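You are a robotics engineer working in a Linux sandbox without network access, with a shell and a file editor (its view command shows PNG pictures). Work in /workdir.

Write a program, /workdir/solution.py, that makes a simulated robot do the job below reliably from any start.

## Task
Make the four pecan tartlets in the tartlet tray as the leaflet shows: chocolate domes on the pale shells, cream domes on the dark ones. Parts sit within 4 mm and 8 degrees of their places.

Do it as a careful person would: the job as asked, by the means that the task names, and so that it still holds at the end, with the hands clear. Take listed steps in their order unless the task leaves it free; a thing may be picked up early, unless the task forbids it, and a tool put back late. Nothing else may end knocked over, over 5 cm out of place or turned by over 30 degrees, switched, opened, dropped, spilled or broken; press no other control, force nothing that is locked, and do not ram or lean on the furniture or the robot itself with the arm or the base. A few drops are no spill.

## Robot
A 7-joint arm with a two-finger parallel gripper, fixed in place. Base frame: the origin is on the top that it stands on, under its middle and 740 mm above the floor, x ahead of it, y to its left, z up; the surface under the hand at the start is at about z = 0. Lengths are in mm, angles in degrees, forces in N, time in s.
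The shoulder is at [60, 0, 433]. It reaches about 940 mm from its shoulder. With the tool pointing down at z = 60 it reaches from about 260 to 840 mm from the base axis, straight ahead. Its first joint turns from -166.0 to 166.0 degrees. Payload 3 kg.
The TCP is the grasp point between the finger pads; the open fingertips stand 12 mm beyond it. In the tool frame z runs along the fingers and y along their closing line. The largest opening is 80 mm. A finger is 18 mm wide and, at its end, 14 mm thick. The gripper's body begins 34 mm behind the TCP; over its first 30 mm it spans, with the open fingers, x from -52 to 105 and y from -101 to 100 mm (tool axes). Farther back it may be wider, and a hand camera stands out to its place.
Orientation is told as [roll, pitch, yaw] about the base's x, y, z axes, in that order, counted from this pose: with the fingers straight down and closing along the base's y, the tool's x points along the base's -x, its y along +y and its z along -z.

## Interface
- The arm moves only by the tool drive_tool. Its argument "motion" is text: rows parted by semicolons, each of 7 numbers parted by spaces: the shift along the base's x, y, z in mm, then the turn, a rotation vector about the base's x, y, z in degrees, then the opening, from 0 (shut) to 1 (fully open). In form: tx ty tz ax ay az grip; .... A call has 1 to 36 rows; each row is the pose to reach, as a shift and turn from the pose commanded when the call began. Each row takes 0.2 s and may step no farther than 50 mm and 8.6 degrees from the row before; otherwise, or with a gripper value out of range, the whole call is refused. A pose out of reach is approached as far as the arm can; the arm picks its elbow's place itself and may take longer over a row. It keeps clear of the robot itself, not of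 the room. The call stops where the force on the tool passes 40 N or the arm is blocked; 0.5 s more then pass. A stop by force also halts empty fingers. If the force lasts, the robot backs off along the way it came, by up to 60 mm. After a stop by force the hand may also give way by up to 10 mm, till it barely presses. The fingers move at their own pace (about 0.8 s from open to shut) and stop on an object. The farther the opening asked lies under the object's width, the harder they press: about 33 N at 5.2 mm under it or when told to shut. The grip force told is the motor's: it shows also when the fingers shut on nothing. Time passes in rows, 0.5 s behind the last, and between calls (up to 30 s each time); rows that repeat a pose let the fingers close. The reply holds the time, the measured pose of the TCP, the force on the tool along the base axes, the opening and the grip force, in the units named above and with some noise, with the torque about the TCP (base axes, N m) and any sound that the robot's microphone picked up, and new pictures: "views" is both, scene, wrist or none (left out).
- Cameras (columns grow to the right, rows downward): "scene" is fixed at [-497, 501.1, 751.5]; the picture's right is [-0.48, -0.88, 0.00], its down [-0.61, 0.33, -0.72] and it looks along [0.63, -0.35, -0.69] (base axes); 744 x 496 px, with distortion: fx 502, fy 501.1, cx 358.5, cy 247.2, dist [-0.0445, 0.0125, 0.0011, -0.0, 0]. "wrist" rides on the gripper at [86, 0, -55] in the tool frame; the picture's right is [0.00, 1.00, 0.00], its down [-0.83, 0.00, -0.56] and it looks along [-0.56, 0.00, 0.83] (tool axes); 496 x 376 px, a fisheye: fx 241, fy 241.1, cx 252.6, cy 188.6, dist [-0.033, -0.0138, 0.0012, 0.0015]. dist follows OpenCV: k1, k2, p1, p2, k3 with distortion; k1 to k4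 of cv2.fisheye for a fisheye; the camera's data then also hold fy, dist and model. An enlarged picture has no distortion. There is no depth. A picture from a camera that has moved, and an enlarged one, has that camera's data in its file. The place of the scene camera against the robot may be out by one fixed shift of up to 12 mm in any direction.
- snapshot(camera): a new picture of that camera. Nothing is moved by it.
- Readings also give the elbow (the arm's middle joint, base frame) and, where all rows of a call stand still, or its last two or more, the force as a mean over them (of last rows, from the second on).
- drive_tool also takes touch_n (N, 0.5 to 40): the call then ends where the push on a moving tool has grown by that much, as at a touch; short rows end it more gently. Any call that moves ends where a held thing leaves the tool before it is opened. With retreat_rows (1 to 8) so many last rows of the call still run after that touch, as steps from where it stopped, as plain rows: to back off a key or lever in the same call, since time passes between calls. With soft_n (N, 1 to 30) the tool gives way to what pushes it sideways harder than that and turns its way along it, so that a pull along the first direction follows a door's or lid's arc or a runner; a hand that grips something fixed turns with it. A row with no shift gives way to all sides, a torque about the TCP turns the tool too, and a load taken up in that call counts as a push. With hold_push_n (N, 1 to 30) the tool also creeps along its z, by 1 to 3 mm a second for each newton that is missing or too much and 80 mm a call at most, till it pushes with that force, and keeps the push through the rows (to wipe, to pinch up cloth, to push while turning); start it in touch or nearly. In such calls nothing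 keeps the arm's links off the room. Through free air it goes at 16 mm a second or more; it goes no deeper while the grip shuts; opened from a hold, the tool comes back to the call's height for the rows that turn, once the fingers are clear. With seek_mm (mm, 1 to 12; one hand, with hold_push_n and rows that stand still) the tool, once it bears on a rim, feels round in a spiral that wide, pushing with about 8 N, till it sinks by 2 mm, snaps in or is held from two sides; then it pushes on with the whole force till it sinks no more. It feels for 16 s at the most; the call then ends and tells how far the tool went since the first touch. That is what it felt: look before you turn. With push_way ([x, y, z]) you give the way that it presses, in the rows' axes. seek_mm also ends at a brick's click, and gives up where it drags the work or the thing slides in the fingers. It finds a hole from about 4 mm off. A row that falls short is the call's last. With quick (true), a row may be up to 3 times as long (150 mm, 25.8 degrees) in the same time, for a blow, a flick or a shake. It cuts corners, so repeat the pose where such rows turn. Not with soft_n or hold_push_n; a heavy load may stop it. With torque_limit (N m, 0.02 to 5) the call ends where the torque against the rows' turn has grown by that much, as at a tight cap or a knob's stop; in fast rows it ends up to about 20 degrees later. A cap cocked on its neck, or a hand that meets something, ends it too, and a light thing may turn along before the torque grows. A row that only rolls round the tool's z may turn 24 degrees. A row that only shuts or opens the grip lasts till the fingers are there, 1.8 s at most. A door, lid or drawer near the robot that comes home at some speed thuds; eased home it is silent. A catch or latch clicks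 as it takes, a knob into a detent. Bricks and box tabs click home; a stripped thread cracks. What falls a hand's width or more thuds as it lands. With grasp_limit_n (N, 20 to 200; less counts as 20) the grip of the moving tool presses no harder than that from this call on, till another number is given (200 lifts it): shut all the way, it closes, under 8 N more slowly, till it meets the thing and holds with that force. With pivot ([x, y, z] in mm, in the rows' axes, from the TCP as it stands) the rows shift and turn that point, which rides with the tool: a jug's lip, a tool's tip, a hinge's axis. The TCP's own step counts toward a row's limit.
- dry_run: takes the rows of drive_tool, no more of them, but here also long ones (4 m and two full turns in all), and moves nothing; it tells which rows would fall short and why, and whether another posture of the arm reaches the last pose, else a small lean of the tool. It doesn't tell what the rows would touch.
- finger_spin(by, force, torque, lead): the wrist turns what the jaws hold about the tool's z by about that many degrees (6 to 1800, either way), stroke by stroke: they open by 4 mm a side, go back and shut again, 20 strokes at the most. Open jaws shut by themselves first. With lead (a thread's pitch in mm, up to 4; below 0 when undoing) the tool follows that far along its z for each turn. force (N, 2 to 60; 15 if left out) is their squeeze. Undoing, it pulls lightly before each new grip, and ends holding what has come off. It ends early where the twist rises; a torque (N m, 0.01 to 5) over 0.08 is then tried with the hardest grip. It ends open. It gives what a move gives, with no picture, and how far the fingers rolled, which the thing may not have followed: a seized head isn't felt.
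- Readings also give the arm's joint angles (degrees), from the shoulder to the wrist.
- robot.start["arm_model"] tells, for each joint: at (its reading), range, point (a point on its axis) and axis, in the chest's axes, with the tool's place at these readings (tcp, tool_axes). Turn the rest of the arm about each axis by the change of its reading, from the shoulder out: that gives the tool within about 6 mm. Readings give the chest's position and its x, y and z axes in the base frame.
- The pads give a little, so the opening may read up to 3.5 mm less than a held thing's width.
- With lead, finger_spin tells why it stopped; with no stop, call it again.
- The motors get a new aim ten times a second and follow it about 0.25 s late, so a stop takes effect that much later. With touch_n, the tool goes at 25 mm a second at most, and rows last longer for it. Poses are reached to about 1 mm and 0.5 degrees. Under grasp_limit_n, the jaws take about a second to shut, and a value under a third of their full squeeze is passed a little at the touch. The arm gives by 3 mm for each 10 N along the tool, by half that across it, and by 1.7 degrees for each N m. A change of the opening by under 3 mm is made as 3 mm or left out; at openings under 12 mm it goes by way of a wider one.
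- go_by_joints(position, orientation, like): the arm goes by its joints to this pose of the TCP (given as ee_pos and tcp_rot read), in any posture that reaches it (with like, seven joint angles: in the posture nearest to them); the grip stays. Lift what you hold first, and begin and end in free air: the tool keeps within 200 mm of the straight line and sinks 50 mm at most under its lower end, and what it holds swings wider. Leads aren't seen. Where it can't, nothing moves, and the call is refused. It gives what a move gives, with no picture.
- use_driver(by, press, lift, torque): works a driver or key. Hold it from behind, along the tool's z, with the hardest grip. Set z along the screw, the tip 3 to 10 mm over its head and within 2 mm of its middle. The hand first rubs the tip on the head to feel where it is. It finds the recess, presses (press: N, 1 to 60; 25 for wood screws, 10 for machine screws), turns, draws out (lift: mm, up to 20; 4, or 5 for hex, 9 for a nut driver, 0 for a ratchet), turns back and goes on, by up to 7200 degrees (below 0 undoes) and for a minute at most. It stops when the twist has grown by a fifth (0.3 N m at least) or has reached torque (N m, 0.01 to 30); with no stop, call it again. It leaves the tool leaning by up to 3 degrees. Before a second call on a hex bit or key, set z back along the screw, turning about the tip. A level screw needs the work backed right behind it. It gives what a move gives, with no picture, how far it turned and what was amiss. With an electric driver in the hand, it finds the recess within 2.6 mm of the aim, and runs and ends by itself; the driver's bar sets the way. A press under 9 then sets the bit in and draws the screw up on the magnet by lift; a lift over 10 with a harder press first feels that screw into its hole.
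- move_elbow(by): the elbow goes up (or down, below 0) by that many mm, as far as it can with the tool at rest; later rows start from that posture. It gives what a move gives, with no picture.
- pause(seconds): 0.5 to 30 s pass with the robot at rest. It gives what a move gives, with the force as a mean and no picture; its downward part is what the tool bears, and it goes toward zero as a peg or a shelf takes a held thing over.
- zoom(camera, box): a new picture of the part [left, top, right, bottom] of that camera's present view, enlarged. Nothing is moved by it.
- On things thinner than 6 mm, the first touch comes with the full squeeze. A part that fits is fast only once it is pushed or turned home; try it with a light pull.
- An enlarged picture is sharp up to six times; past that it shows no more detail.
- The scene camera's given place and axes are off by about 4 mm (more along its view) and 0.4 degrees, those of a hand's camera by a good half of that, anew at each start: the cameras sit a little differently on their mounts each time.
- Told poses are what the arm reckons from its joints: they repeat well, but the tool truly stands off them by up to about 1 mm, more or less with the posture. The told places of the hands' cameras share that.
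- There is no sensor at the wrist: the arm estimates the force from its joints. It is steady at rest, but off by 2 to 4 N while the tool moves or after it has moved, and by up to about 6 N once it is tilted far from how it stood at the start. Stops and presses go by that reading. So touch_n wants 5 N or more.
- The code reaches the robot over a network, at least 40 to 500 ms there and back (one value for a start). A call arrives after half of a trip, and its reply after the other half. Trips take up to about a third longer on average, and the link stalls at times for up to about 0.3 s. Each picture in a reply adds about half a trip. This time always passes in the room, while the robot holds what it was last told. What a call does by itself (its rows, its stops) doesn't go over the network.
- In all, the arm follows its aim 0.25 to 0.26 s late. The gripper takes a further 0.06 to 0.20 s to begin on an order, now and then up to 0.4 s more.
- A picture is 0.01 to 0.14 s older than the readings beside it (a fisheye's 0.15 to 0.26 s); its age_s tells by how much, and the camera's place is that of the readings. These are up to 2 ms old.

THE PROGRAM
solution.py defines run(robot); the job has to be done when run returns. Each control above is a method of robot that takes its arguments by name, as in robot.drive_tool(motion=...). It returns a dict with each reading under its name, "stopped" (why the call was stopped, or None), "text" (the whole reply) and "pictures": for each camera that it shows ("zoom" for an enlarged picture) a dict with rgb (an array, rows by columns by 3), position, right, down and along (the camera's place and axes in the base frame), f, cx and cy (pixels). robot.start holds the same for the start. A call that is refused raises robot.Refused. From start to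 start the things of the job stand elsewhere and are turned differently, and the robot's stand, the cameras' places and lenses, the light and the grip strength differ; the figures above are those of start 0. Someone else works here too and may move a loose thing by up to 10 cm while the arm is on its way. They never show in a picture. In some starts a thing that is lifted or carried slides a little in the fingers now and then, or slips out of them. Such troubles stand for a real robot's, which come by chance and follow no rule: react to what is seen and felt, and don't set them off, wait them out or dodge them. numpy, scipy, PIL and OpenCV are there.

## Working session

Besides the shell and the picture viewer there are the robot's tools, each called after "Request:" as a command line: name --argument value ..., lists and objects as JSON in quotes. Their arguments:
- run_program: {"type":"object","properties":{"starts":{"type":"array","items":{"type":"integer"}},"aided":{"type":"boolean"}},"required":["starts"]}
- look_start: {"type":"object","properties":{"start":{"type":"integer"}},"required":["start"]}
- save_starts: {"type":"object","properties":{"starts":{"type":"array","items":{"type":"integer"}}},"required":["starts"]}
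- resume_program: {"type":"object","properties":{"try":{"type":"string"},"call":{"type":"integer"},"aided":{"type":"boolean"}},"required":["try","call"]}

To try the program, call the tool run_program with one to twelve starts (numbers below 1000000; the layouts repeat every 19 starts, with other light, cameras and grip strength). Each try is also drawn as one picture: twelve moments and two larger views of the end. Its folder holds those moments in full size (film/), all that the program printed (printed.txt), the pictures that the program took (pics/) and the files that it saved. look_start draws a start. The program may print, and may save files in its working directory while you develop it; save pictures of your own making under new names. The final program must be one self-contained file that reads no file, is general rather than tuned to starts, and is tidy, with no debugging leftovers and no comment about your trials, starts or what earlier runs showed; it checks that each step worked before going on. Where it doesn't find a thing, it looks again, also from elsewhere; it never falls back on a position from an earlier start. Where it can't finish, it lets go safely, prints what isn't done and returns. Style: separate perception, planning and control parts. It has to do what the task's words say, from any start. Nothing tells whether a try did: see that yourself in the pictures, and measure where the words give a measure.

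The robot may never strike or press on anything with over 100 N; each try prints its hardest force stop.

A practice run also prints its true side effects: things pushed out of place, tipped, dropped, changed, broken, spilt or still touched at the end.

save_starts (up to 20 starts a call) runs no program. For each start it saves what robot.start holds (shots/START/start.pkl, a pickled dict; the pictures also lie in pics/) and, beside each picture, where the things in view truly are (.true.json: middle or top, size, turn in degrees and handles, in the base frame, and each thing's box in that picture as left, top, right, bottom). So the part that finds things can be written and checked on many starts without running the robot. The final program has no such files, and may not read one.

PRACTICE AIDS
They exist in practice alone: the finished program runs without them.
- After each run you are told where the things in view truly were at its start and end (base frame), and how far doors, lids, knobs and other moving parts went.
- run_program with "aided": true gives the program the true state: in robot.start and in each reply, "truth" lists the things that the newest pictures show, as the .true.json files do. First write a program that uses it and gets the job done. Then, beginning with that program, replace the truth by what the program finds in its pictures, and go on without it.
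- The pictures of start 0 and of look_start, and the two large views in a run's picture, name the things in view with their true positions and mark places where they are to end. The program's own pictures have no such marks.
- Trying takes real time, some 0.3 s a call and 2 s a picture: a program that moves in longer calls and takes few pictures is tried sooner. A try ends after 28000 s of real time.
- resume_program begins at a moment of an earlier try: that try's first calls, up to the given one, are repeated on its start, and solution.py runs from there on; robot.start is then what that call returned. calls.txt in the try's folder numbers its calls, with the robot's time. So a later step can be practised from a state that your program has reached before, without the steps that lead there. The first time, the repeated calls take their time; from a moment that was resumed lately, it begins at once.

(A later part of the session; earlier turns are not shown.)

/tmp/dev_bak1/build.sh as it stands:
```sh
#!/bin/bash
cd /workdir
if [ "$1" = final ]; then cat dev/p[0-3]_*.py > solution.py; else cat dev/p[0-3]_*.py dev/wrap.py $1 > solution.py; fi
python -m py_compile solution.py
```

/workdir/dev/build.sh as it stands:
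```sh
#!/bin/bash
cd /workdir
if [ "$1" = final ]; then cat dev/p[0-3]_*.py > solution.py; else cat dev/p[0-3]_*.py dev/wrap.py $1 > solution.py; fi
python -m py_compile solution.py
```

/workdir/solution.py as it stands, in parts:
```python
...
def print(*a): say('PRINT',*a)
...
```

```bash
cd /workdir && dev/build.sh final && wc -l solution.py && awk 'length>125' solution.py | wc -l && awk '{ if (length>m) m=length } END {print m}' solution.py && python - <<'E'
import re,ast
s=open('solution.py').read()
t=ast.parse(s)
names=set()
for n in ast.walk(t):
    if isinstance(n,(ast.FunctionDef,ast.ClassDef)): names.add(n.name)
    if isinstance(n,ast.Assign):
        for x in n.targets:
            for y in ast.walk(x):
                if isinstance(y,ast.Name): names.add(y.id)
                if isinstance(y,ast.Attribute): names.add(y.attr)
    if isinstance(n,ast.alias): names.add(n.asname or n.name)
print([n for n in names if len(re.findall(r'\b'+re.escape(n)+r'\b',s))<2])
print(re.findall(r'.*(?:truth|open\(|pickle|DEBUG|TODO|start \d).*',s))
E
cp solution.py bak/final_051.py; md5sum solution.py
```

```text
2124 solution.py
0
125
['__matmul__', 'run', '__post_init__']
[]
5f2f0cfc67e566c99589719d53da552c  solution.py
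```

Request:
run_program --starts '[105,106,107,108,109,111,112,113,114,115]'

```text
start 105: the program ran to its end; ended at 830 s after 619 calls; force stops 0; side effects: none; picture: runs/051_start105/film.png
truly, at the start (base frame, mm): tartlet tray middle [441.0, -290.0, 8.0], turned 0.0 degrees; plain tartlet shell middle [696.0, -25.0, 10.0], turned -49.0 degrees; pecan filling disc middle [614.0, -405.0, 8.0], turned -11.0 degrees; chocolate dome middle [448.0, -117.0, 9.0], turned 1.0 degrees; pecan half middle [250.0, -188.0, 19.0], turned -175.0 degrees; cocoa tartlet shell middle [777.0, -415.0, 10.0], turned 77.0 degrees; pecan filling disc middle [690.0, -226.0, 14.0], turned -140.0 degrees; bourbon cream dome middle [296.0, -336.0, 13.0], turned -167.0 degrees; pecan half middle [175.0, -188.0, 19.0], turned 177.0 degrees; cocoa tartlet shell middle [796.0, -296.0, 16.0], turned 126.0 degrees; pecan filling disc middle [593.0, -299.0, 14.0], turned 72.0 degrees; bourbon cream dome middle [160.0, -396.0, 9.0], turned 153.0 degrees; pecan half middle [100.0, -189.0, 19.0], turned -175.0 degrees; plain tartlet shell middle [597.0, -72.0, 10.0], turned 48.0 degrees; pecan filling disc middle [625.0, -508.0, 8.0], turned -132.0 degrees; chocolate dome middle [44.0, -420.0, 9.0], turned 32.0 degrees
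truly, at the end (base frame, mm): tartlet tray middle [441.0, -290.0, 8.0], turned 0.0 degrees; plain tartlet shell middle [487.0, -234.0, 17.0], turned -25.0 degrees; pecan filling disc middle [396.0, -323.0, 19.0], turned -28.0 degrees; chocolate dome middle [397.0, -324.0, 35.0], turned -49.0 degrees; pecan half middle [398.0, -233.0, 49.0], turned 180.0 degrees; cocoa tartlet shell middle [397.0, -233.0, 17.0], turned -67.0 degrees; pecan filling disc middle [486.0, -324.0, 19.0], turned -168.0 degrees; bourbon cream dome middle [397.0, -233.0, 35.0], turned -132.0 degrees; pecan half middle [396.0, -324.0, 49.0], turned 179.0 degrees; cocoa tartlet shell middle [486.0, -323.0, 17.0], turned -156.0 degrees; pecan filling disc middle [396.0, -233.0, 19.0], turned 105.0 degrees; bourbon cream dome middle [485.0, -324.0, 35.0], turned -104.0 degrees; pecan half middle [488.0, -234.0, 49.0], turned 179.0 degrees; plain tartlet shell middle [396.0, -324.0, 17.0], turned -45.0 degrees; pecan filling disc middle [487.0, -235.0, 19.0], turned 169.0 degrees; chocolate dome middle [488.0, -234.0, 35.0], turned 140.0 degrees
a cream dome slipped out of the fingers

start 106: the program ran to its end; ended at 907 s after 591 calls; force stops 0; side effects: none; picture: runs/051_start106/film.png
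truly, at the start (base frame, mm): tartlet tray middle [302.0, 135.0, 8.0], turned -97.0 degrees; plain tartlet shell middle [98.0, 446.0, 10.0], turned -25.0 degrees; pecan filling disc middle [358.0, 547.0, 13.0], turned -41.0 degrees; chocolate dome middle [359.0, -47.0, 14.0], turned -164.0 degrees; cocoa tartlet shell middle [416.0, 330.0, 10.0], turned 147.0 degrees; pecan filling disc middle [266.0, 610.0, 12.0], turned -9.0 degrees; bourbon cream dome middle [392.0, -161.0, 9.0], turned 40.0 degrees; cocoa tartlet shell middle [411.0, 430.0, 10.0], turned -126.0 degrees; pecan filling disc middle [119.0, 244.0, 8.0], turned -150.0 degrees; bourbon cream dome middle [251.0, -398.0, 9.0], turned -126.0 degrees; plain tartlet shell middle [244.0, 487.0, 16.0], turned 66.0 degrees; pecan filling disc middle [280.0, 338.0, 14.0], turned -169.0 degrees; chocolate dome middle [306.0, -191.0, 15.0], turned -1.0 degrees; leaflet middle [591.0, 103.0, 133.0], turned -86.0 degrees; shell board middle [260.0, 430.0, 3.0], turned -90.0 degrees
truly, at the end (base frame, mm): tartlet tray middle [302.0, 135.0, 8.0], turned -97.0 degrees; plain tartlet shell middle [352.0, 82.0, 17.0], turned 61.0 degrees; pecan filling disc middle [353.0, 83.0, 19.0], turned -155.0 degrees; chocolate dome middle [274.0, 182.0, 35.0], turned 19.0 degrees; pecan half middle [263.0, 92.0, 49.0], turned -97.0 degrees; cocoa tartlet shell middle [262.0, 94.0, 17.0], turned 99.0 degrees; pecan filling disc middle [362.0, 173.0, 19.0], turned -26.0 degrees; bourbon cream dome middle [264.0, 93.0, 35.0], turned 117.0 degrees; pecan half middle [274.0, 183.0, 49.0], turned -96.0 degrees; cocoa tartlet shell middle [363.0, 173.0, 17.0], turned -180.0 degrees; pecan filling disc middle [273.0, 183.0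, 19.0], turned -176.0 degrees; bourbon cream dome middle [363.0, 172.0, 35.0], turned -17.0 degrees; pecan half middle [352.0, 83.0, 49.0], turned 83.0 degrees; plain tartlet shell middle [273.0, 182.0, 17.0], turned 40.0 degrees; pecan filling disc middle [263.0, 93.0, 19.0], turned 85.0 degrees; chocolate dome middle [351.0, 83.0, 35.0], turned 11.0 degrees

start 107: the program ran to its end; ended at 872 s after 697 calls; force stops 0; side effects: none; picture: runs/051_start107/film.png
truly, at the start (base frame, mm): tartlet tray middle [272.0, 176.0, 8.0], turned -89.0 degrees; plain tartlet shell middle [254.0, 410.0, 16.0], turned 5.0 degrees; pecan filling disc middle [363.0, 462.0, 12.0], turned 167.0 degrees; chocolate dome middle [381.0, 22.0, 9.0], turned -14.0 degrees; pecan half middle [215.0, -8.0, 19.0], turned -86.0 degrees; cocoa tartlet shell middle [253.0, 324.0, 16.0], turned -97.0 degrees; pecan filling disc middle [300.0, 644.0, 14.0], turned -92.0 degrees; bourbon cream dome middle [399.0, -194.0, 9.0], turned 4.0 degrees; pecan half middle [215.0, -83.0, 19.0], turned -94.0 degrees; cocoa tartlet shell middle [22.0, 381.0, 10.0], turned 52.0 degrees; pecan filling disc middle [128.0, 252.0, 8.0], turned -93.0 degrees; bourbon cream dome middle [306.0, 2.0, 15.0], turned -104.0 degrees; pecan half middle [215.0, -157.0, 19.0], turned -86.0 degrees; plain tartlet shell middle [396.0, 323.0, 10.0], turned 174.0 degrees; pecan filling disc middle [447.0, 446.0, 8.0], turned -108.0 degrees; chocolate dome middle [242.0, -347.0, 9.0], turned 20.0 degrees
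truly, at the end (base frame, mm): tartlet tray middle [272.0, 176.0, 8.0], turned -89.0 degrees; plain tartlet shell middle [329.0, 132.0, 17.0], turned -3.0 degrees; pecan filling disc middle [238.0, 130.0, 19.0], turned 165.0 degrees; chocolate dome middle [237.0, 220.0, 35.0], turned 32.0 degrees; pecan half middle [237.0, 221.0, 49.0], turned -89.0 degrees; cocoa tartlet shell middle [238.0, 130.0, 17.0], turned 116.0 degrees; pecan filling disc middle [329.0, 133.0, 19.0], turned -50.0 degrees; bourbon cream dome middle [329.0, 222.0, 35.0], turned 100.0 degrees; pecan half middle [329.0, 131.0, 49.0], turned -90.0 degrees; cocoa tartlet shell middle [327.0, 222.0, 17.0], turned -49.0 degrees; pecan filling disc middle [238.0, 221.0, 19.0], turned -111.0 degrees; bourbon cream dome middle [238.0, 130.0, 35.0], turned -86.0 degrees; pecan half middle [237.0, 131.0, 49.0], turned -90.0 degrees; plain tartlet shell middle [238.0, 220.0, 17.0], turned 22.0 degrees; pecan filling disc middle [329.0, 222.0, 19.0], turned -46.0 degrees; chocolate dome middle [328.0, 132.0, 35.0], turned 108.0 degrees
a pale shell is not where it was seen
a pecan half slipped out of the fingers
the fingers met something at a pecan half
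a pecan half slipped out of the fingers

start 108: the program ran to its end; ended at 771 s after 607 calls; force stops 0; side effects: none; picture: runs/051_start108/film.png
truly, at the start (base frame, mm): tartlet tray middle [347.0, -21.0, 8.0], turned -140.0 degrees; plain tartlet shell middle [589.0, 357.0, 15.0], turned -35.0 degrees; pecan filling disc middle [718.0, 371.0, 8.0], turned -28.0 degrees; chocolate dome middle [126.0, -397.0, 12.0], turned -48.0 degrees; pecan half middle [182.0, -122.0, 19.0], turned -131.0 degrees; cocoa tartlet shell middle [535.0, 239.0, 16.0], turned -118.0 degrees; pecan filling disc middle [481.0, 69.0, 14.0], turned -81.0 degrees; bourbon cream dome middle [284.0, -165.0, 15.0], turned 90.0 degrees; pecan half middle [129.0, -175.0, 19.0], turned -139.0 degrees; cocoa tartlet shell middle [412.0, 163.0, 16.0], turned 37.0 degrees; pecan filling disc middle [588.0, 29.0, 8.0], turned 165.0 degrees; bourbon cream dome middle [290.0, -277.0, 9.0], turned 99.0 degrees; plain tartlet shell middle [708.0, 98.0, 10.0], turned 47.0 degrees; pecan filling disc middle [658.0, 237.0, 14.0], turned 133.0 degrees; chocolate dome middle [36.0, -466.0, 9.0], turned -155.0 degrees; leaflet middle [508.0, -265.0, 133.0], turned -134.0 degrees
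truly, at the end (base frame, mm): tartlet tray middle [347.0, -21.0, 8.0], turned -140.0 degrees; plain tartlet shell middle [360.0, 35.0, 17.0], turned 26.0 degrees; pecan filling disc middle [418.0, -34.0, 19.0], turned 144.0 degrees; chocolate dome middle [347.0, -92.0, 35.0], turned 135.0 degrees; pecan half middle [290.0, -24.0, 49.0], turned -140.0 degrees; cocoa tartlet shell middle [417.0, -35.0, 17.0], turned -101.0 degrees; pecan filling disc middle [290.0, -23.0, 19.0], turned -49.0 degrees; bourbon cream dome middle [290.0, -24.0, 35.0], turned 101.0 degrees; pecan half middle [348.0, -92.0, 49.0], turned -140.0 degrees; cocoa tartlet shell middle [289.0, -24.0, 17.0], turned -11.0 degrees; pecan filling disc middle [348.0, -93.0, 19.0], turned 177.0 degrees; bourbon cream dome middle [416.0, -35.0, 35.0], turned 168.0 degrees; pecan half middle [359.0, 34.0, 49.0], turned 40.0 degrees; plain tartlet shell middle [348.0, -94.0, 17.0], turned -52.0 degrees; pecan filling disc middle [360.0, 35.0, 19.0], turned -113.0 degrees; chocolate dome middle [359.0, 35.0, 35.0], turned 86.0 degrees
a cream dome is not where it was seen

start 109: the program ran to its end; ended at 834 s after 635 calls; force stops 0; side effects: none; picture: runs/051_start109/film.png
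truly, at the start (base frame, mm): tartlet tray middle [328.0, 3.0, 8.0], turned -141.0 degrees; plain tartlet shell middle [590.0, 395.0, 16.0], turned 143.0 degrees; pecan filling disc middle [645.0, 127.0, 8.0], turned -57.0 degrees; chocolate dome middle [126.0, -389.0, 13.0], turned -110.0 degrees; pecan half middle [182.0, -122.0, 19.0], turned -131.0 degrees; cocoa tartlet shell middle [535.0, -24.0, 10.0], turned 143.0 degrees; pecan filling disc middle [346.0, 351.0, 8.0], turned 113.0 degrees; bourbon cream dome middle [-44.0, -402.0, 9.0], turned -2.0 degrees; pecan half middle [129.0, -175.0, 19.0], turned -139.0 degrees; cocoa tartlet shell middle [316.0, 225.0, 13.0], turned -68.0 degrees; pecan filling disc middle [645.0, 320.0, 14.0], turned 74.0 degrees; pecan half middle [76.0, -228.0, 19.0], turned -131.0 degrees; plain tartlet shell middle [552.0, 304.0, 16.0], turned 131.0 degrees; pecan filling disc middle [525.0, 208.0, 14.0], turned 134.0 degrees; chocolate dome middle [342.0, -246.0, 9.0], turned 68.0 degrees; pecan half middle [23.0, -281.0, 19.0], turned -139.0 degrees
truly, at the end (base frame, mm): tartlet tray middle [328.0, 3.0, 8.0], turned -141.0 degrees; plain tartlet shell middle [341.0, 56.0, 17.0], turned 31.0 degrees; pecan filling disc middle [327.0, -68.0, 19.0], turned -110.0 degrees; chocolate dome middle [341.0, 56.0, 35.0], turned 94.0 degrees; pecan half middle [271.0, 1.0, 49.0], turned -140.0 degrees; cocoa tartlet shell middle [270.0, 1.0, 17.0], turned -103.0 degrees; pecan filling disc middle [341.0, 57.0, 19.0], turned -40.0 degrees; bourbon cream dome middle [399.0, -13.0, 35.0], turned -55.0 degrees; pecan half middle [328.0, -69.0, 49.0], turned -141.0 degrees; cocoa tartlet shell middle [398.0, -13.0, 17.0], turned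 1.0 degrees; pecan filling disc middle [397.0, -13.0, 19.0], turned 128.0 degrees; bourbon cream dome middle [270.0, 2.0, 35.0], turned 160.0 degrees; pecan half middle [340.0, 57.0, 49.0], turned 40.0 degrees; plain tartlet shell middle [328.0, -68.0, 17.0], turned -87.0 degrees; pecan filling disc middle [271.0, 1.0, 19.0], turned -43.0 degrees; chocolate dome middle [328.0, -69.0, 35.0], turned 169.0 degrees
a pecan half slipped out of the fingers

start 111: the program ran to its end; ended at 909 s after 710 calls; force stops 0; side effects: none; picture: runs/051_start111/film.png
truly, at the start (base frame, mm): tartlet tray middle [232.0, 123.0, 8.0], turned -87.0 degrees; plain tartlet shell middle [279.0, 280.0, 16.0], turned 178.0 degrees; pecan filling disc middle [149.0, 546.0, 11.0], turned -17.0 degrees; chocolate dome middle [360.0, -28.0, 12.0], turned 167.0 degrees; pecan half middle [202.0, -69.0, 19.0], turned -88.0 degrees; cocoa tartlet shell middle [215.0, 459.0, 16.0], turned 26.0 degrees; pecan filling disc middle [47.0, 573.0, 8.0], turned -153.0 degrees; bourbon cream dome middle [429.0, 9.0, 9.0], turned 17.0 degrees; pecan half middle [200.0, -144.0, 19.0], turned -96.0 degrees; cocoa tartlet shell middle [108.0, 374.0, 10.0], turned 101.0 degrees; pecan filling disc middle [432.0, 536.0, 8.0], turned 153.0 degrees; bourbon cream dome middle [262.0, -375.0, 12.0], turned 166.0 degrees; pecan half middle [198.0, -218.0, 19.0], turned -88.0 degrees; plain tartlet shell middle [432.0, 657.0, 10.0], turned -102.0 degrees; pecan filling disc middle [429.0, 163.0, 8.0], turned 36.0 degrees; chocolate dome middle [439.0, -178.0, 9.0], turned 118.0 degrees
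truly, at the end (base frame, mm): tartlet tray middle [232.0, 123.0, 8.0], turned -87.0 degrees; plain tartlet shell middle [195.0, 166.0, 17.0], turned -129.0 degrees; pecan filling disc middle [200.0, 76.0, 19.0], turned -6.0 degrees; chocolate dome middle [194.0, 165.0, 35.0], turned -159.0 degrees; pecan half middle [194.0, 166.0, 49.0], turned -87.0 degrees; cocoa tartlet shell middle [285.0, 170.0, 17.0], turned 1.0 degrees; pecan filling disc middle [288.0, 80.0, 19.0], turned -23.0 degrees; bourbon cream dome middle [200.0, 76.0, 35.0], turned -107.0 degrees; pecan half middle [200.0, 76.0, 49.0], turned -88.0 degrees; cocoa tartlet shell middle [199.0, 76.0, 17.0], turned 128.0 degrees; pecan filling disc middle [285.0, 170.0, 19.0], turned 127.0 degrees; bourbon cream dome middle [286.0, 170.0, 35.0], turned -85.0 degrees; pecan half middle [285.0, 169.0, 49.0], turned 93.0 degrees; plain tartlet shell middle [289.0, 80.0, 17.0], turned -45.0 degrees; pecan filling disc middle [195.0, 166.0, 19.0], turned -108.0 degrees; chocolate dome middle [290.0, 81.0, 35.0], turned -66.0 degrees
a filling disc is not where it was seen

start 112: the program ran to its end; ended at 827 s after 636 calls; force stops 0; side effects: none; picture: runs/051_start112/film.png
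truly, at the start (base frame, mm): tartlet tray middle [222.0, 132.0, 8.0], turned -93.0 degrees; plain tartlet shell middle [12.0, 403.0, 10.0], turned 37.0 degrees; pecan filling disc middle [242.0, 554.0, 14.0], turned 144.0 degrees; chocolate dome middle [255.0, -17.0, 15.0], turned -44.0 degrees; pecan half middle [196.0, -52.0, 19.0], turned -82.0 degrees; cocoa tartlet shell middle [54.0, 519.0, 10.0], turned -42.0 degrees; pecan filling disc middle [368.0, 420.0, 11.0], turned -133.0 degrees; bourbon cream dome middle [399.0, -91.0, 9.0], turned 122.0 degrees; pecan half middle [201.0, -126.0, 19.0], turned -90.0 degrees; cocoa tartlet shell middle [439.0, 571.0, 10.0], turned 77.0 degrees; pecan filling disc middle [360.0, 692.0, 8.0], turned 166.0 degrees; bourbon cream dome middle [434.0, -208.0, 9.0], turned 43.0 degrees; pecan half middle [206.0, -201.0, 19.0], turned -82.0 degrees; plain tartlet shell middle [258.0, 437.0, 16.0], turned -139.0 degrees; pecan filling disc middle [357.0, 290.0, 13.0], turned -144.0 degrees; pecan half middle [211.0, -275.0, 19.0], turned -90.0 degrees
truly, at the end (base frame, mm): tartlet tray middle [222.0, 132.0, 8.0], turned -93.0 degrees; plain tartlet shell middle [275.0, 84.0, 17.0], turned -116.0 degrees; pecan filling disc middle [275.0, 85.0, 19.0], turned -179.0 degrees; chocolate dome middle [189.0, 179.0, 35.0], turned -42.0 degrees; pecan half middle [186.0, 89.0, 49.0], turned -93.0 degrees; cocoa tartlet shell middle [185.0, 90.0, 17.0], turned -162.0 degrees; pecan filling disc middle [189.0, 179.0, 19.0], turned 66.0 degrees; bourbon cream dome middle [187.0, 91.0, 35.0], turned -129.0 degrees; pecan half middle [188.0, 179.0, 49.0], turned -93.0 degrees; cocoa tartlet shell middle [279.0, 175.0, 17.0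], turned -45.0 degrees; pecan filling disc middle [279.0, 175.0, 19.0], turned -111.0 degrees; bourbon cream dome middle [279.0, 176.0, 35.0], turned -141.0 degrees; pecan half middle [275.0, 86.0, 49.0], turned 88.0 degrees; plain tartlet shell middle [189.0, 179.0, 17.0], turned 175.0 degrees; pecan filling disc middle [186.0, 90.0, 19.0], turned 31.0 degrees; chocolate dome middle [274.0, 85.0, 35.0], turned -118.0 degrees

start 113: the program ran to its end; ended at 1113 s after 692 calls; force stops 0; side effects: none; picture: runs/051_start113/film.png
truly, at the start (base frame, mm): tartlet tray middle [363.0, -52.0, 8.0], turned -134.0 degrees; plain tartlet shell middle [627.0, 40.0, 10.0], turned -175.0 degrees; pecan filling disc middle [705.0, 402.0, 8.0], turned -162.0 degrees; chocolate dome middle [251.0, -266.0, 13.0], turned 1.0 degrees; pecan half middle [182.0, -122.0, 19.0], turned -131.0 degrees; cocoa tartlet shell middle [395.0, 314.0, 10.0], turned 81.0 degrees; pecan filling disc middle [711.0, 207.0, 13.0], turned 1.0 degrees; bourbon cream dome middle [209.0, -354.0, 9.0], turned -88.0 degrees; pecan half middle [129.0, -175.0, 19.0], turned -139.0 degrees; cocoa tartlet shell middle [269.0, 86.0, 10.0], turned -16.0 degrees; pecan filling disc middle [510.0, 202.0, 14.0], turned 25.0 degrees; plain tartlet shell middle [604.0, 345.0, 16.0], turned 149.0 degrees; pecan filling disc middle [551.0, -14.0, 8.0], turned 22.0 degrees; chocolate dome middle [69.0, -339.0, 15.0], turned 163.0 degrees; shell board middle [542.0, 181.0, 3.0], turned -136.0 degrees
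truly, at the end (base frame, mm): tartlet tray middle [363.0, -52.0, 8.0], turned -134.0 degrees; plain tartlet shell middle [371.0, -123.0, 17.0], turned -177.0 degrees; pecan filling disc middle [434.0, -58.0, 19.0], turned -121.0 degrees; chocolate dome middle [368.0, 4.0, 35.0], turned -175.0 degrees; pecan half middle [306.0, -62.0, 49.0], turned -134.0 degrees; cocoa tartlet shell middle [435.0, -59.0, 17.0], turned 22.0 degrees; pecan filling disc middle [371.0, -122.0, 19.0], turned 31.0 degrees; bourbon cream dome middle [307.0, -62.0, 35.0], turned 46.0 degrees; pecan half middle [369.0, 5.0, 49.0], turned -134.0 degrees; cocoa tartlet shell middle [307.0, -61.0, 17.0], turned -43.0 degrees; pecan filling disc middle [369.0, 4.0, 19.0], turned 36.0 degrees; bourbon cream dome middle [433.0, -58.0, 35.0], turned 147.0 degrees; pecan half middle [373.0, -123.0, 49.0], turned -134.0 degrees; plain tartlet shell middle [368.0, 4.0, 17.0], turned -153.0 degrees; pecan filling disc middle [308.0, -62.0, 19.0], turned -179.0 degrees; chocolate dome middle [371.0, -123.0, 35.0], turned -5.0 degrees
a pale shell is not where it was seen
a cream dome sits 3.2 mm and 0 degrees off its place
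a chocolate dome sits 3.9 mm and 0 degrees off its place

start 114: the program ran to its end; ended at 771 s after 626 calls; force stops 0; side effects: none; picture: runs/051_start114/film.png
truly, at the start (base frame, mm): tartlet tray middle [256.0, 146.0, 8.0], turned -51.0 degrees; plain tartlet shell middle [-115.0, 433.0, 16.0], turned 69.0 degrees; pecan filling disc middle [60.0, 332.0, 14.0], turned 178.0 degrees; chocolate dome middle [381.0, -283.0, 9.0], turned -136.0 degrees; pecan half middle [319.0, -69.0, 19.0], turned -39.0 degrees; cocoa tartlet shell middle [153.0, 541.0, 10.0], turned 39.0 degrees; pecan filling disc middle [-6.0, 405.0, 14.0], turned 42.0 degrees; bourbon cream dome middle [496.0, 90.0, 9.0], turned -2.0 degrees; pecan half middle [374.0, -120.0, 19.0], turned -47.0 degrees; cocoa tartlet shell middle [227.0, 342.0, 10.0], turned 117.0 degrees; pecan filling disc middle [-169.0, 260.0, 8.0], turned 96.0 degrees; bourbon cream dome middle [608.0, -165.0, 15.0], turned 64.0 degrees; pecan half middle [429.0, -171.0, 19.0], turned -39.0 degrees; plain tartlet shell middle [89.0, 479.0, 10.0], turned 74.0 degrees; pecan filling disc middle [11.0, 256.0, 14.0], turned 111.0 degrees; chocolate dome middle [449.0, -37.0, 15.0], turned -144.0 degrees
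truly, at the end (base frame, mm): tartlet tray middle [256.0, 146.0, 8.0], turned -51.0 degrees; plain tartlet shell middle [327.0, 145.0, 17.0], turned -145.0 degrees; pecan filling disc middle [257.0, 90.0, 19.0], turned 148.0 degrees; chocolate dome middle [327.0, 146.0, 35.0], turned -64.0 degrees; pecan half middle [200.0, 159.0, 49.0], turned -51.0 degrees; cocoa tartlet shell middle [271.0, 217.0, 17.0], turned 35.0 degrees; pecan filling disc middle [271.0, 216.0, 19.0], turned 2.0 degrees; bourbon cream dome middle [257.0, 90.0, 35.0], turned 125.0 degrees; pecan half middle [256.0, 90.0, 49.0], turned -51.0 degrees; cocoa tartlet shell middle [256.0, 89.0, 17.0], turned -9.0 degrees; pecan filling disc middle [328.0, 145.0, 19.0], turned 73.0 degrees; bourbon cream dome middle [271.0, 216.0, 35.0], turned -100.0 degrees; pecan half middle [273.0, 216.0, 49.0], turned -51.0 degrees; plain tartlet shell middle [200.0, 160.0, 17.0], turned 36.0 degrees; pecan filling disc middle [200.0, 160.0, 19.0], turned 65.0 degrees; chocolate dome middle [201.0, 159.0, 35.0], turned -27.0 degrees
a filling disc slipped out of the fingers

start 115: the program ran to its end; ended at 1041 s after 689 calls; force stops 0; side effects: none; picture: runs/051_start115/film.png
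truly, at the start (base frame, mm): tartlet tray middle [328.0, 4.0, 8.0], turned -130.0 degrees; plain tartlet shell middle [641.0, 268.0, 16.0], turned 43.0 degrees; pecan filling disc middle [808.0, 275.0, 8.0], turned -112.0 degrees; chocolate dome middle [77.0, -459.0, 12.0], turned 165.0 degrees; pecan half middle [153.0, -146.0, 19.0], turned -129.0 degrees; cocoa tartlet shell middle [349.0, 249.0, 10.0], turned 0.0 degrees; pecan filling disc middle [416.0, 353.0, 8.0], turned -152.0 degrees; bourbon cream dome middle [279.0, -237.0, 12.0], turned 28.0 degrees; pecan half middle [102.0, -201.0, 19.0], turned -137.0 degrees; cocoa tartlet shell middle [477.0, 115.0, 16.0], turned -104.0 degrees; pecan filling disc middle [579.0, -13.0, 8.0], turned -148.0 degrees; bourbon cream dome middle [216.0, -297.0, 13.0], turned 92.0 degrees; plain tartlet shell middle [536.0, 224.0, 16.0], turned 38.0 degrees; pecan filling disc middle [600.0, 173.0, 14.0], turned 171.0 degrees; chocolate dome middle [95.0, -341.0, 15.0], turned 57.0 degrees; pecan half middle [1.0, -311.0, 19.0], turned -137.0 degrees
truly, at the end (base frame, mm): tartlet tray middle [328.0, 4.0, 8.0], turned -130.0 degrees; plain tartlet shell middle [341.0, -67.0, 17.0], turned 128.0 degrees; pecan filling disc middle [401.0, 2.0, 19.0], turned 17.0 degrees; chocolate dome middle [331.0, 59.0, 35.0], turned 43.0 degrees; pecan half middle [273.0, -10.0, 49.0], turned -131.0 degrees; cocoa tartlet shell middle [272.0, -9.0, 17.0], turned -128.0 degrees; pecan filling disc middle [342.0, -67.0, 19.0], turned 25.0 degrees; bourbon cream dome middle [273.0, -9.0, 35.0], turned -31.0 degrees; pecan half middle [331.0, 60.0, 49.0], turned -130.0 degrees; cocoa tartlet shell middle [400.0, 2.0, 17.0],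 turned -82.0 degrees; pecan filling disc middle [273.0, -9.0, 19.0], turned 32.0 degrees; bourbon cream dome middle [402.0, 2.0, 35.0], turned 150.0 degrees; pecan half middle [342.0, -67.0, 49.0], turned -131.0 degrees; plain tartlet shell middle [330.0, 60.0, 17.0], turned -148.0 degrees; pecan filling disc middle [331.0, 59.0, 19.0], turned 159.0 degrees; chocolate dome middle [341.0, -67.0, 35.0], turned -84.0 degrees
a dark shell is not where it was seen
a chocolate dome slipped out of the fingers
```

```bash
cd /workdir && ls runs/051_start105 && cat > dev/t_end.py <<'E'
import sys,re,numpy as np
# paste "truly, at the end" lines on stdin
W=np.array([(-45,56),(45,56),(-45,-34),(45,-34)],float)
for line in sys.stdin:
    line=line.strip()
    if not line: continue
    tag,rest=line.split('|',1)
    items=re.findall(r'([a-z ]+) middle \[([-\d.]+), ([-\d.]+), ([-\d.]+)\], turned ([-\d.]+)',rest)
    items=[(n.strip(),np.array([float(x),float(y),float(z)]),float(a)) for n,x,y,z,a in items]
    _,c,yaw=items[0]; a=np.radians(yaw); R=np.array([[np.cos(a),-np.sin(a)],[np.sin(a),np.cos(a)]])
    st={i:[] for i in range(4)}; worst=0; wa=0
    for n,p,t in items[1:]:
        l=(p[:2]-c[:2])@R; i=np.argmin(np.linalg.norm(W-l,axis=1)); e=np.linalg.norm(W[i]-l); worst=max(worst,e)
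        if 'half' in n: wa=max(wa,abs((t-yaw+90)%180-90))
        st[i].append((p[2],n.split()[0]+('D' if 'disc' in n else ''),round(e,1)))
    print(tag,'worst %.1f mm %.0f deg'%(worst,wa))
    for i in range(4): print('   ',[(n,int(z),float(e)) for z,n,e in sorted(st[i])])
E
python dev/t_end.py <<'E'
105|tartlet tray middle [441.0, -290.0, 8.0], turned 0.0 degrees; plain tartlet shell middle [487.0, -234.0, 17.0], turned -25.0 degrees; pecan filling disc middle [396.0, -323.0, 19.0], turned -28.0 degrees; chocolate dome middle [397.0, -324.0, 35.0], turned -49.0 degrees; pecan half middle [398.0, -233.0, 49.0], turned 180.0 degrees; cocoa tartlet shell middle [397.0, -233.0, 17.0], turned -67.0 degrees; pecan filling disc middle [486.0, -324.0, 19.0], turned -168.0 degrees; bourbon cream dome middle [397.0, -233.0, 35.0], turned -132.0 degrees; pecan half middle [396.0, -324.0, 49.0], turned 179.0 degrees; cocoa tartlet shell middle [486.0, -323.0, 17.0], turned -156.0 degrees; pecan filling disc middle [396.0, -233.0, 19.0], turned 105.0 degrees; bourbon cream dome middle [485.0, -324.0, 35.0], turned -104.0 degrees; pecan half middle [488.0, -234.0, 49.0], turned 179.0 degrees; plain tartlet shell middle [396.0, -324.0, 17.0], turned -45.0 degrees; pecan filling disc middle [487.0, -235.0, 19.0], turned 169.0 degrees; chocolate dome middle [488.0, -234.0, 35.0], turned 140.0 degrees
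106|tartlet tray middle [302.0, 135.0, 8.0], turned -97.0 degrees; plain tartlet shell middle [352.0, 82.0, 17.0], turned 61.0 degrees; pecan filling disc middle [353.0, 83.0, 19.0], turned -155.0 degrees; chocolate dome middle [274.0, 182.0, 35.0], turned 19.0 degrees; pecan half middle [263.0, 92.0, 49.0], turned -97.0 degrees; cocoa tartlet shell middle [262.0, 94.0, 17.0], turned 99.0 degrees; pecan filling disc middle [362.0, 173.0, 19.0], turned -26.0 degrees; bourbon cream dome middle [264.0, 93.0, 35.0], turned 117.0 degrees; pecan half middle [274.0, 183.0, 49.0], turned -96.0 degrees; cocoa tartlet shell middle [363.0, 173.0, 17.0], turned -180.0 degrees; pecan filling disc middle [273.0, 183.0, 19.0], turned -176.0 degrees; bourbon cream dome middle [363.0, 172.0, 35.0], turned -17.0 degrees; pecan half middle [352.0, 83.0, 49.0], turned 83.0 degrees; plain tartlet shell middle [273.0, 182.0, 17.0], turned 40.0 degrees; pecan filling disc middle [263.0, 93.0, 19.0], turned 85.0 degrees; chocolate dome middle [351.0, 83.0, 35.0], turned 11.0 degrees
107|tartlet tray middle [272.0, 176.0, 8.0], turned -89.0 degrees; plain tartlet shell middle [329.0, 132.0, 17.0], turned -3.0 degrees; pecan filling disc middle [238.0, 130.0, 19.0], turned 165.0 degrees; chocolate dome middle [237.0, 220.0, 35.0], turned 32.0 degrees; pecan half middle [237.0, 221.0, 49.0], turned -89.0 degrees; cocoa tartlet shell middle [238.0, 130.0, 17.0], turned 116.0 degrees; pecan filling disc middle [329.0, 133.0, 19.0], turned -50.0 degrees; bourbon cream dome middle [329.0, 222.0, 35.0], turned 100.0 degrees; pecan half middle [329.0, 131.0, 49.0], turned -90.0 degrees; cocoa tartlet shell middle [327.0, 222.0, 17.0], turned -49.0 degrees; pecan filling disc middle [238.0, 221.0, 19.0],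 turned -111.0 degrees; bourbon cream dome middle [238.0, 130.0, 35.0], turned -86.0 degrees; pecan half middle [237.0, 131.0, 49.0], turned -90.0 degrees; plain tartlet shell middle [238.0, 220.0, 17.0], turned 22.0 degrees; pecan filling disc middle [329.0, 222.0, 19.0], turned -46.0 degrees; chocolate dome middle [328.0, 132.0, 35.0], turned 108.0 degrees
108|tartlet tray middle [347.0, -21.0, 8.0], turned -140.0 degrees; plain tartlet shell middle [360.0, 35.0, 17.0], turned 26.0 degrees; pecan filling disc middle [418.0, -34.0, 19.0], turned 144.0 degrees; chocolate dome middle [347.0, -92.0, 35.0], turned 135.0 degrees; pecan half middle [290.0, -24.0, 49.0], turned -140.0 degrees; cocoa tartlet shell middle [417.0, -35.0, 17.0], turned -101.0 degrees; pecan filling disc middle [290.0, -23.0, 19.0], turned -49.0 degrees; bourbon cream dome middle [290.0, -24.0, 35.0], turned 101.0 degrees; pecan half middle [348.0, -92.0, 49.0], turned -140.0 degrees; cocoa tartlet shell middle [289.0, -24.0, 17.0], turned -11.0 degrees; pecan filling disc middle [348.0, -93.0, 19.0], turned 177.0 degrees; bourbon cream dome middle [416.0, -35.0, 35.0], turned 168.0 degrees; pecan half middle [359.0, 34.0, 49.0], turned 40.0 degrees; plain tartlet shell middle [348.0, -94.0, 17.0], turned -52.0 degrees; pecan filling disc middle [360.0, 35.0, 19.0], turned -113.0 degrees; chocolate dome middle [359.0, 35.0, 35.0], turned 86.0 degrees
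109|tartlet tray middle [328.0, 3.0, 8.0], turned -141.0 degrees; plain tartlet shell middle [341.0, 56.0, 17.0], turned 31.0 degrees; pecan filling disc middle [327.0, -68.0, 19.0], turned -110.0 degrees; chocolate dome middle [341.0, 56.0, 35.0], turned 94.0 degrees; pecan half middle [271.0, 1.0, 49.0], turned -140.0 degrees; cocoa tartlet shell middle [270.0, 1.0, 17.0], turned -103.0 degrees; pecan filling disc middle [341.0, 57.0, 19.0], turned -40.0 degrees; bourbon cream dome middle [399.0, -13.0, 35.0], turned -55.0 degrees; pecan half middle [328.0, -69.0, 49.0], turned -141.0 degrees; cocoa tartlet shell middle [398.0, -13.0, 17.0], turned 1.0 degrees; pecan filling disc middle [397.0, -13.0, 19.0], turned 128.0 degrees; bourbon cream dome middle [270.0, 2.0, 35.0], turned 160.0 degrees; pecan half middle [340.0, 57.0, 49.0], turned 40.0 degrees; plain tartlet shell middle [328.0, -68.0, 17.0], turned -87.0 degrees; pecan filling disc middle [271.0, 1.0, 19.0], turned -43.0 degrees; chocolate dome middle [328.0, -69.0, 35.0], turned 169.0 degrees
111|tartlet tray middle [232.0, 123.0, 8.0], turned -87.0 degrees; plain tartlet shell middle [195.0, 166.0, 17.0], turned -129.0 degrees; pecan filling disc middle [200.0, 76.0, 19.0], turned -6.0 degrees; chocolate dome middle [194.0, 165.0, 35.0], turned -159.0 degrees; pecan half middle [194.0, 166.0, 49.0], turned -87.0 degrees; cocoa tartlet shell middle [285.0, 170.0, 17.0], turned 1.0 degrees; pecan filling disc middle [288.0, 80.0, 19.0], turned -23.0 degrees; bourbon cream dome middle [200.0, 76.0, 35.0], turned -107.0 degrees; pecan half middle [200.0, 76.0, 49.0], turned -88.0 degrees; cocoa tartlet shell middle [199.0, 76.0, 17.0], turned 128.0 degrees; pecan filling disc middle [285.0, 170.0, 19.0], turned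 127.0 degrees; bourbon cream dome middle [286.0, 170.0, 35.0], turned -85.0 degrees; pecan half middle [285.0, 169.0, 49.0], turned 93.0 degrees; plain tartlet shell middle [289.0, 80.0, 17.0], turned -45.0 degrees; pecan filling disc middle [195.0, 166.0, 19.0], turned -108.0 degrees; chocolate dome middle [290.0, 81.0, 35.0], turned -66.0 degrees
112|tartlet tray middle [222.0, 132.0, 8.0], turned -93.0 degrees; plain tartlet shell middle [275.0, 84.0, 17.0], turned -116.0 degrees; pecan filling disc middle [275.0, 85.0, 19.0], turned -179.0 degrees; chocolate dome middle [189.0, 179.0, 35.0], turned -42.0 degrees; pecan half middle [186.0, 89.0, 49.0], turned -93.0 degrees; cocoa tartlet shell middle [185.0, 90.0, 17.0], turned -162.0 degrees; pecan filling disc middle [189.0, 179.0, 19.0], turned 66.0 degrees; bourbon cream dome middle [187.0, 91.0, 35.0], turned -129.0 degrees; pecan half middle [188.0, 179.0, 49.0], turned -93.0 degrees; cocoa tartlet shell middle [279.0, 175.0, 17.0], turned -45.0 degrees; pecan filling disc middle [279.0, 175.0, 19.0], turned -111.0 degrees; bourbon cream dome middle [279.0, 176.0, 35.0], turned -141.0 degrees; pecan half middle [275.0, 86.0, 49.0], turned 88.0 degrees; plain tartlet shell middle [189.0, 179.0, 17.0], turned 175.0 degrees; pecan filling disc middle [186.0, 90.0, 19.0], turned 31.0 degrees; chocolate dome middle [274.0, 85.0, 35.0], turned -118.0 degrees
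113|tartlet tray middle [363.0, -52.0, 8.0], turned -134.0 degrees; plain tartlet shell middle [371.0, -123.0, 17.0], turned -177.0 degrees; pecan filling disc middle [434.0, -58.0, 19.0], turned -121.0 degrees; chocolate dome middle [368.0, 4.0, 35.0], turned -175.0 degrees; pecan half middle [306.0, -62.0, 49.0], turned -134.0 degrees; cocoa tartlet shell middle [435.0, -59.0, 17.0], turned 22.0 degrees; pecan filling disc middle [371.0, -122.0, 19.0], turned 31.0 degrees; bourbon cream dome middle [307.0, -62.0, 35.0], turned 46.0 degrees; pecan half middle [369.0, 5.0, 49.0], turned -134.0 degrees; cocoa tartlet shell middle [307.0, -61.0, 17.0], turned -43.0 degrees; pecan filling disc middle [369.0, 4.0, 19.0], turned 36.0 degrees; bourbon cream dome middle [433.0, -58.0, 35.0], turned 147.0 degrees; pecan half middle [373.0, -123.0, 49.0], turned -134.0 degrees; plain tartlet shell middle [368.0, 4.0, 17.0], turned -153.0 degrees; pecan filling disc middle [308.0, -62.0, 19.0], turned -179.0 degrees; chocolate dome middle [371.0, -123.0, 35.0], turned -5.0 degrees
114|tartlet tray middle [256.0, 146.0, 8.0], turned -51.0 degrees; plain tartlet shell middle [327.0, 145.0, 17.0], turned -145.0 degrees; pecan filling disc middle [257.0, 90.0, 19.0], turned 148.0 degrees; chocolate dome middle [327.0, 146.0, 35.0], turned -64.0 degrees; pecan half middle [200.0, 159.0, 49.0], turned -51.0 degrees; cocoa tartlet shell middle [271.0, 217.0, 17.0], turned 35.0 degrees; pecan filling disc middle [271.0, 216.0, 19.0], turned 2.0 degrees; bourbon cream dome middle [257.0, 90.0, 35.0], turned 125.0 degrees; pecan half middle [256.0, 90.0, 49.0], turned -51.0 degrees; cocoa tartlet shell middle [256.0, 89.0, 17.0], turned -9.0 degrees; pecan filling disc middle [328.0, 145.0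, 19.0], turned 73.0 degrees; bourbon cream dome middle [271.0, 216.0, 35.0], turned -100.0 degrees; pecan half middle [273.0, 216.0, 49.0], turned -51.0 degrees; plain tartlet shell middle [200.0, 160.0, 17.0], turned 36.0 degrees; pecan filling disc middle [200.0, 160.0, 19.0], turned 65.0 degrees; chocolate dome middle [201.0, 159.0, 35.0], turned -27.0 degrees
115|tartlet tray middle [328.0, 4.0, 8.0], turned -130.0 degrees; plain tartlet shell middle [341.0, -67.0, 17.0], turned 128.0 degrees; pecan filling disc middle [401.0, 2.0, 19.0], turned 17.0 degrees; chocolate dome middle [331.0, 59.0, 35.0], turned 43.0 degrees; pecan half middle [273.0, -10.0, 49.0], turned -131.0 degrees; cocoa tartlet shell middle [272.0, -9.0, 17.0], turned -128.0 degrees; pecan filling disc middle [342.0, -67.0, 19.0], turned 25.0 degrees; bourbon cream dome middle [273.0, -9.0, 35.0], turned -31.0 degrees; pecan half middle [331.0, 60.0, 49.0], turned -130.0 degrees; cocoa tartlet shell middle [400.0, 2.0, 17.0], turned -82.0 degrees; pecan filling disc middle [273.0, -9.0, 19.0], turned 32.0 degrees; bourbon cream dome middle [402.0, 2.0, 35.0], turned 150.0 degrees; pecan half middle [342.0, -67.0, 49.0], turned -131.0 degrees; plain tartlet shell middle [330.0, 60.0, 17.0], turned -148.0 degrees; pecan filling disc middle [331.0, 59.0, 19.0], turned 159.0 degrees; chocolate dome middle [341.0, -67.0, 35.0], turned -84.0 degrees
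E
```

```text
calls.txt
film
film.png
pics
printed.txt
solution.py
105 worst 2.2 mm 1 deg
    [('cocoa', 17, 1.4), ('pecanD', 19, 1.0), ('bourbon', 35, 1.4), ('pecan', 49, 2.2)]
    [('plain', 17, 1.0), ('pecanD', 19, 1.4), ('chocolate', 35, 2.0), ('pecan', 49, 2.0)]
    [('plain', 17, 0.0), ('pecanD', 19, 1.0), ('chocolate', 35, 1.0), ('pecan', 49, 0.0)]
    [('cocoa', 17, 1.0), ('pecanD', 19, 0.0), ('bourbon', 35, 1.0)]
106 worst 2.5 mm 1 deg
    [('cocoa', 17, 0.2), ('pecanD', 19, 1.1), ('bourbon', 35, 0.8)]
    [('plain', 17, 1.5), ('pecanD', 19, 1.0), ('chocolate', 35, 1.2), ('pecan', 49, 0.5)]
    [('plain', 17, 2.0), ('pecanD', 19, 1.1), ('chocolate', 35, 1.8), ('pecan', 49, 0.8)]
    [('cocoa', 17, 0.9), ('pecanD', 19, 1.5), ('bourbon', 35, 1.9), ('pecan', 49, 2.5)]
107 worst 1.9 mm 1 deg
    [('cocoa', 17, 0.2), ('pecanD', 19, 1.8), ('bourbon', 35, 1.8)]
    [('plain', 17, 0.2), ('pecanD', 19, 1.0), ('chocolate', 35, 0.8), ('pecan', 49, 1.0)]
    [('plain', 17, 0.9), ('pecanD', 19, 1.0), ('chocolate', 35, 0.5), ('pecan', 49, 0.6)]
    [('cocoa', 17, 0.9), ('pecanD', 19, 0.9), ('bourbon', 35, 0.9), ('pecan', 49, 1.9)]
108 worst 1.7 mm 0 deg
    [('cocoa', 17, 0.5), ('pecanD', 19, 1.1), ('bourbon', 35, 1.5)]
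    [('plain', 17, 1.3), ('pecanD', 19, 0.6), ('chocolate', 35, 1.7), ('pecan', 49, 1.0)]
    [('plain', 17, 1.1), ('pecanD', 19, 1.1), ('chocolate', 35, 1.2), ('pecan', 49, 0.6)]
    [('cocoa', 17, 1.7), ('pecanD', 19, 1.1), ('bourbon', 35, 0.7), ('pecan', 49, 0.7)]
109 worst 1.9 mm 1 deg
    [('cocoa', 17, 0.8), ('pecanD', 19, 1.5), ('bourbon', 35, 1.1)]
    [('plain', 17, 0.9), ('pecanD', 19, 1.5), ('chocolate', 35, 0.3), ('pecan', 49, 0.3)]
    [('plain', 17, 1.8), ('pecanD', 19, 0.9), ('chocolate', 35, 1.8), ('pecan', 49, 1.7)]
    [('cocoa', 17, 1.6), ('pecanD', 19, 0.6), ('bourbon', 35, 1.9), ('pecan', 49, 0.6)]
111 worst 2.5 mm 1 deg
    [('cocoa', 17, 1.0), ('pecanD', 19, 1.0), ('bourbon', 35, 1.0), ('pecan', 49, 2.0)]
    [('plain', 17, 1.6), ('pecanD', 19, 2.5), ('chocolate', 35, 0.3)]
    [('plain', 17, 0.7), ('pecanD', 19, 0.7), ('chocolate', 35, 2.1), ('pecan', 49, 1.7)]
    [('cocoa', 17, 1.4), ('pecanD', 19, 0.5), ('bourbon', 35, 0.5), ('pecan', 49, 0.5)]
112 worst 2.5 mm 1 deg
    [('cocoa', 17, 1.6), ('pecanD', 19, 1.6), ('bourbon', 35, 2.4)]
    [('plain', 17, 0.6), ('pecanD', 19, 1.0), ('chocolate', 35, 1.8), ('pecan', 49, 2.0)]
    [('plain', 17, 1.4), ('pecanD', 19, 1.4), ('chocolate', 35, 1.4), ('pecan', 49, 2.4)]
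    [('cocoa', 17, 1.3), ('pecanD', 19, 1.2), ('bourbon', 35, 2.5), ('pecan', 49, 0.3)]
113 worst 1.8 mm 0 deg
    [('cocoa', 17, 0.7), ('pecanD', 19, 0.8), ('bourbon', 35, 1.6)]
    [('plain', 17, 1.1), ('pecanD', 19, 1.6), ('chocolate', 35, 1.1), ('pecan', 49, 1.0)]
    [('plain', 17, 1.8), ('pecanD', 19, 0.8), ('chocolate', 35, 1.8), ('pecan', 49, 1.3)]
    [('cocoa', 17, 0.4), ('pecanD', 19, 1.4), ('bourbon', 35, 1.3), ('pecan', 49, 1.8)]
114 worst 2.0 mm 0 deg
    [('cocoa', 17, 0.8), ('pecanD', 19, 0.3), ('bourbon', 35, 0.3), ('pecan', 49, 1.8)]
    [('plain', 17, 1.5), ('pecanD', 19, 1.3), ('chocolate', 35, 0.9)]
    [('plain', 17, 1.3), ('pecanD', 19, 1.3), ('chocolate', 35, 0.6), ('pecan', 49, 1.4)]
    [('cocoa', 17, 2.0), ('pecanD', 19, 1.0), ('bourbon', 35, 1.0), ('pecan', 49, 1.9)]
115 worst 2.2 mm 1 deg
    [('cocoa', 17, 0.5), ('pecanD', 19, 1.3), ('bourbon', 35, 2.2)]
    [('plain', 17, 1.1), ('pecanD', 19, 0.5), ('chocolate', 35, 1.1), ('pecan', 49, 0.5)]
    [('plain', 17, 0.9), ('pecanD', 19, 1.3), ('chocolate', 35, 1.3), ('pecan', 49, 0.3)]
    [('cocoa', 17, 1.1), ('pecanD', 19, 0.4), ('bourbon', 35, 0.4), ('pecan', 49, 1.4)]
```

View /workdir/runs/051_start107/film.png

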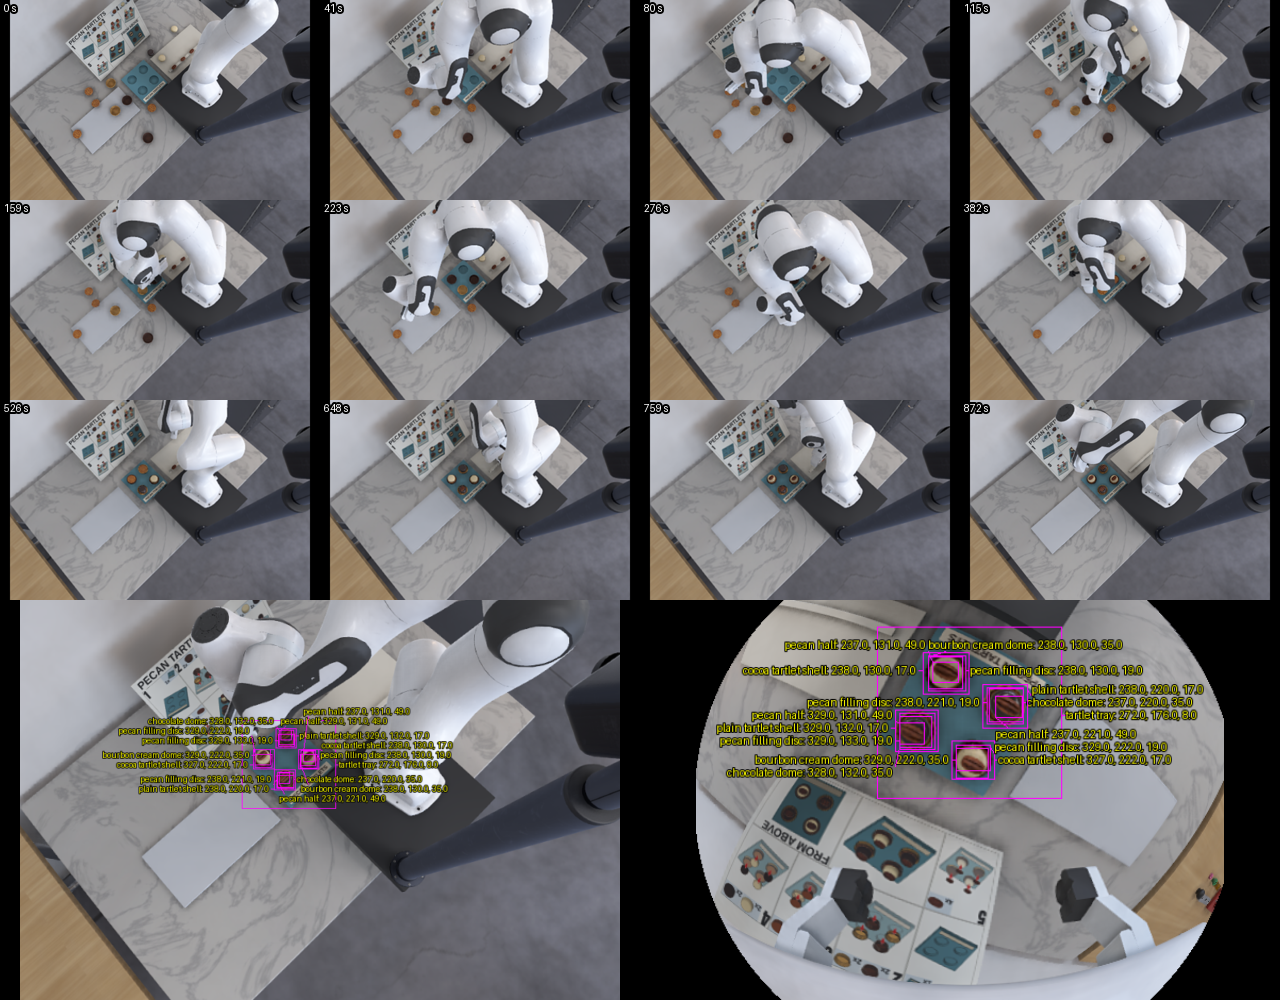

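```bash
cd /workdir && ls runs/051_start105/pics | tail -14; ls runs/051_start105/film; tail -22 runs/051_start105/calls.txt | cut -c1-150
```

```text
659_zoom.json
659_zoom.png
662_wrist.json
662_wrist.png
663_zoom.json
663_zoom.png
666_wrist.json
666_wrist.png
667_zoom.json
667_zoom.png
670_wrist.json
670_wrist.png
671_zoom.json
671_zoom.png
00_0s.png
01_41s.png
02_76s.png
03_103s.png
04_145s.png
05_203s.png
06_281s.png
07_389s.png
08_533s.png
09_624s.png
10_732s.png
11_830s.png
598 810.5 s go_by_joints
599 811.8 s pause
600 812.0 s snapshot
601 812.4 s zoom
602 814.5 s go_by_joints
603 815.8 s pause
604 816.0 s snapshot
605 816.3 s zoom
606 818.2 s go_by_joints
607 819.4 s pause
608 819.6 s snapshot
609 820.0 s zoom
610 821.7 s go_by_joints
611 822.9 s pause
612 823.1 s snapshot
613 823.5 s zoom
614 825.4 s go_by_joints
615 826.6 s pause
616 826.8 s snapshot
617 827.1 s zoom
618 829.1 s go_by_joints
619 830.4 s pause
```

```bash
cd /workdir && cat > dev/endsheet.py <<'E'
import sys,glob,cv2,numpy as np
rows=[]
for d in sys.argv[2:]:
    zs=sorted(glob.glob(d+'/pics/*_zoom.png'),key=lambda s:int(s.split('/')[-1].split('_')[0]))[-4:]
    ims=[cv2.resize(cv2.imread(z),(160,160),interpolation=cv2.INTER_AREA) for z in zs]
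    r=np.hstack(ims); cv2.putText(r,d.split('start')[-1],(3,16),0,0.55,(0,255,255),2); rows.append(r)
if len(rows)%2: rows.append(np.zeros_like(rows[0]))
cv2.imwrite(sys.argv[1],np.vstack([np.hstack([rows[i],np.zeros((160,8,3),np.uint8),rows[i+1]]) for i in range(0,len(rows),2)]))
E
python dev/endsheet.py /workdir/dev/end051.png runs/051_start*
```

```text
(no output)
```

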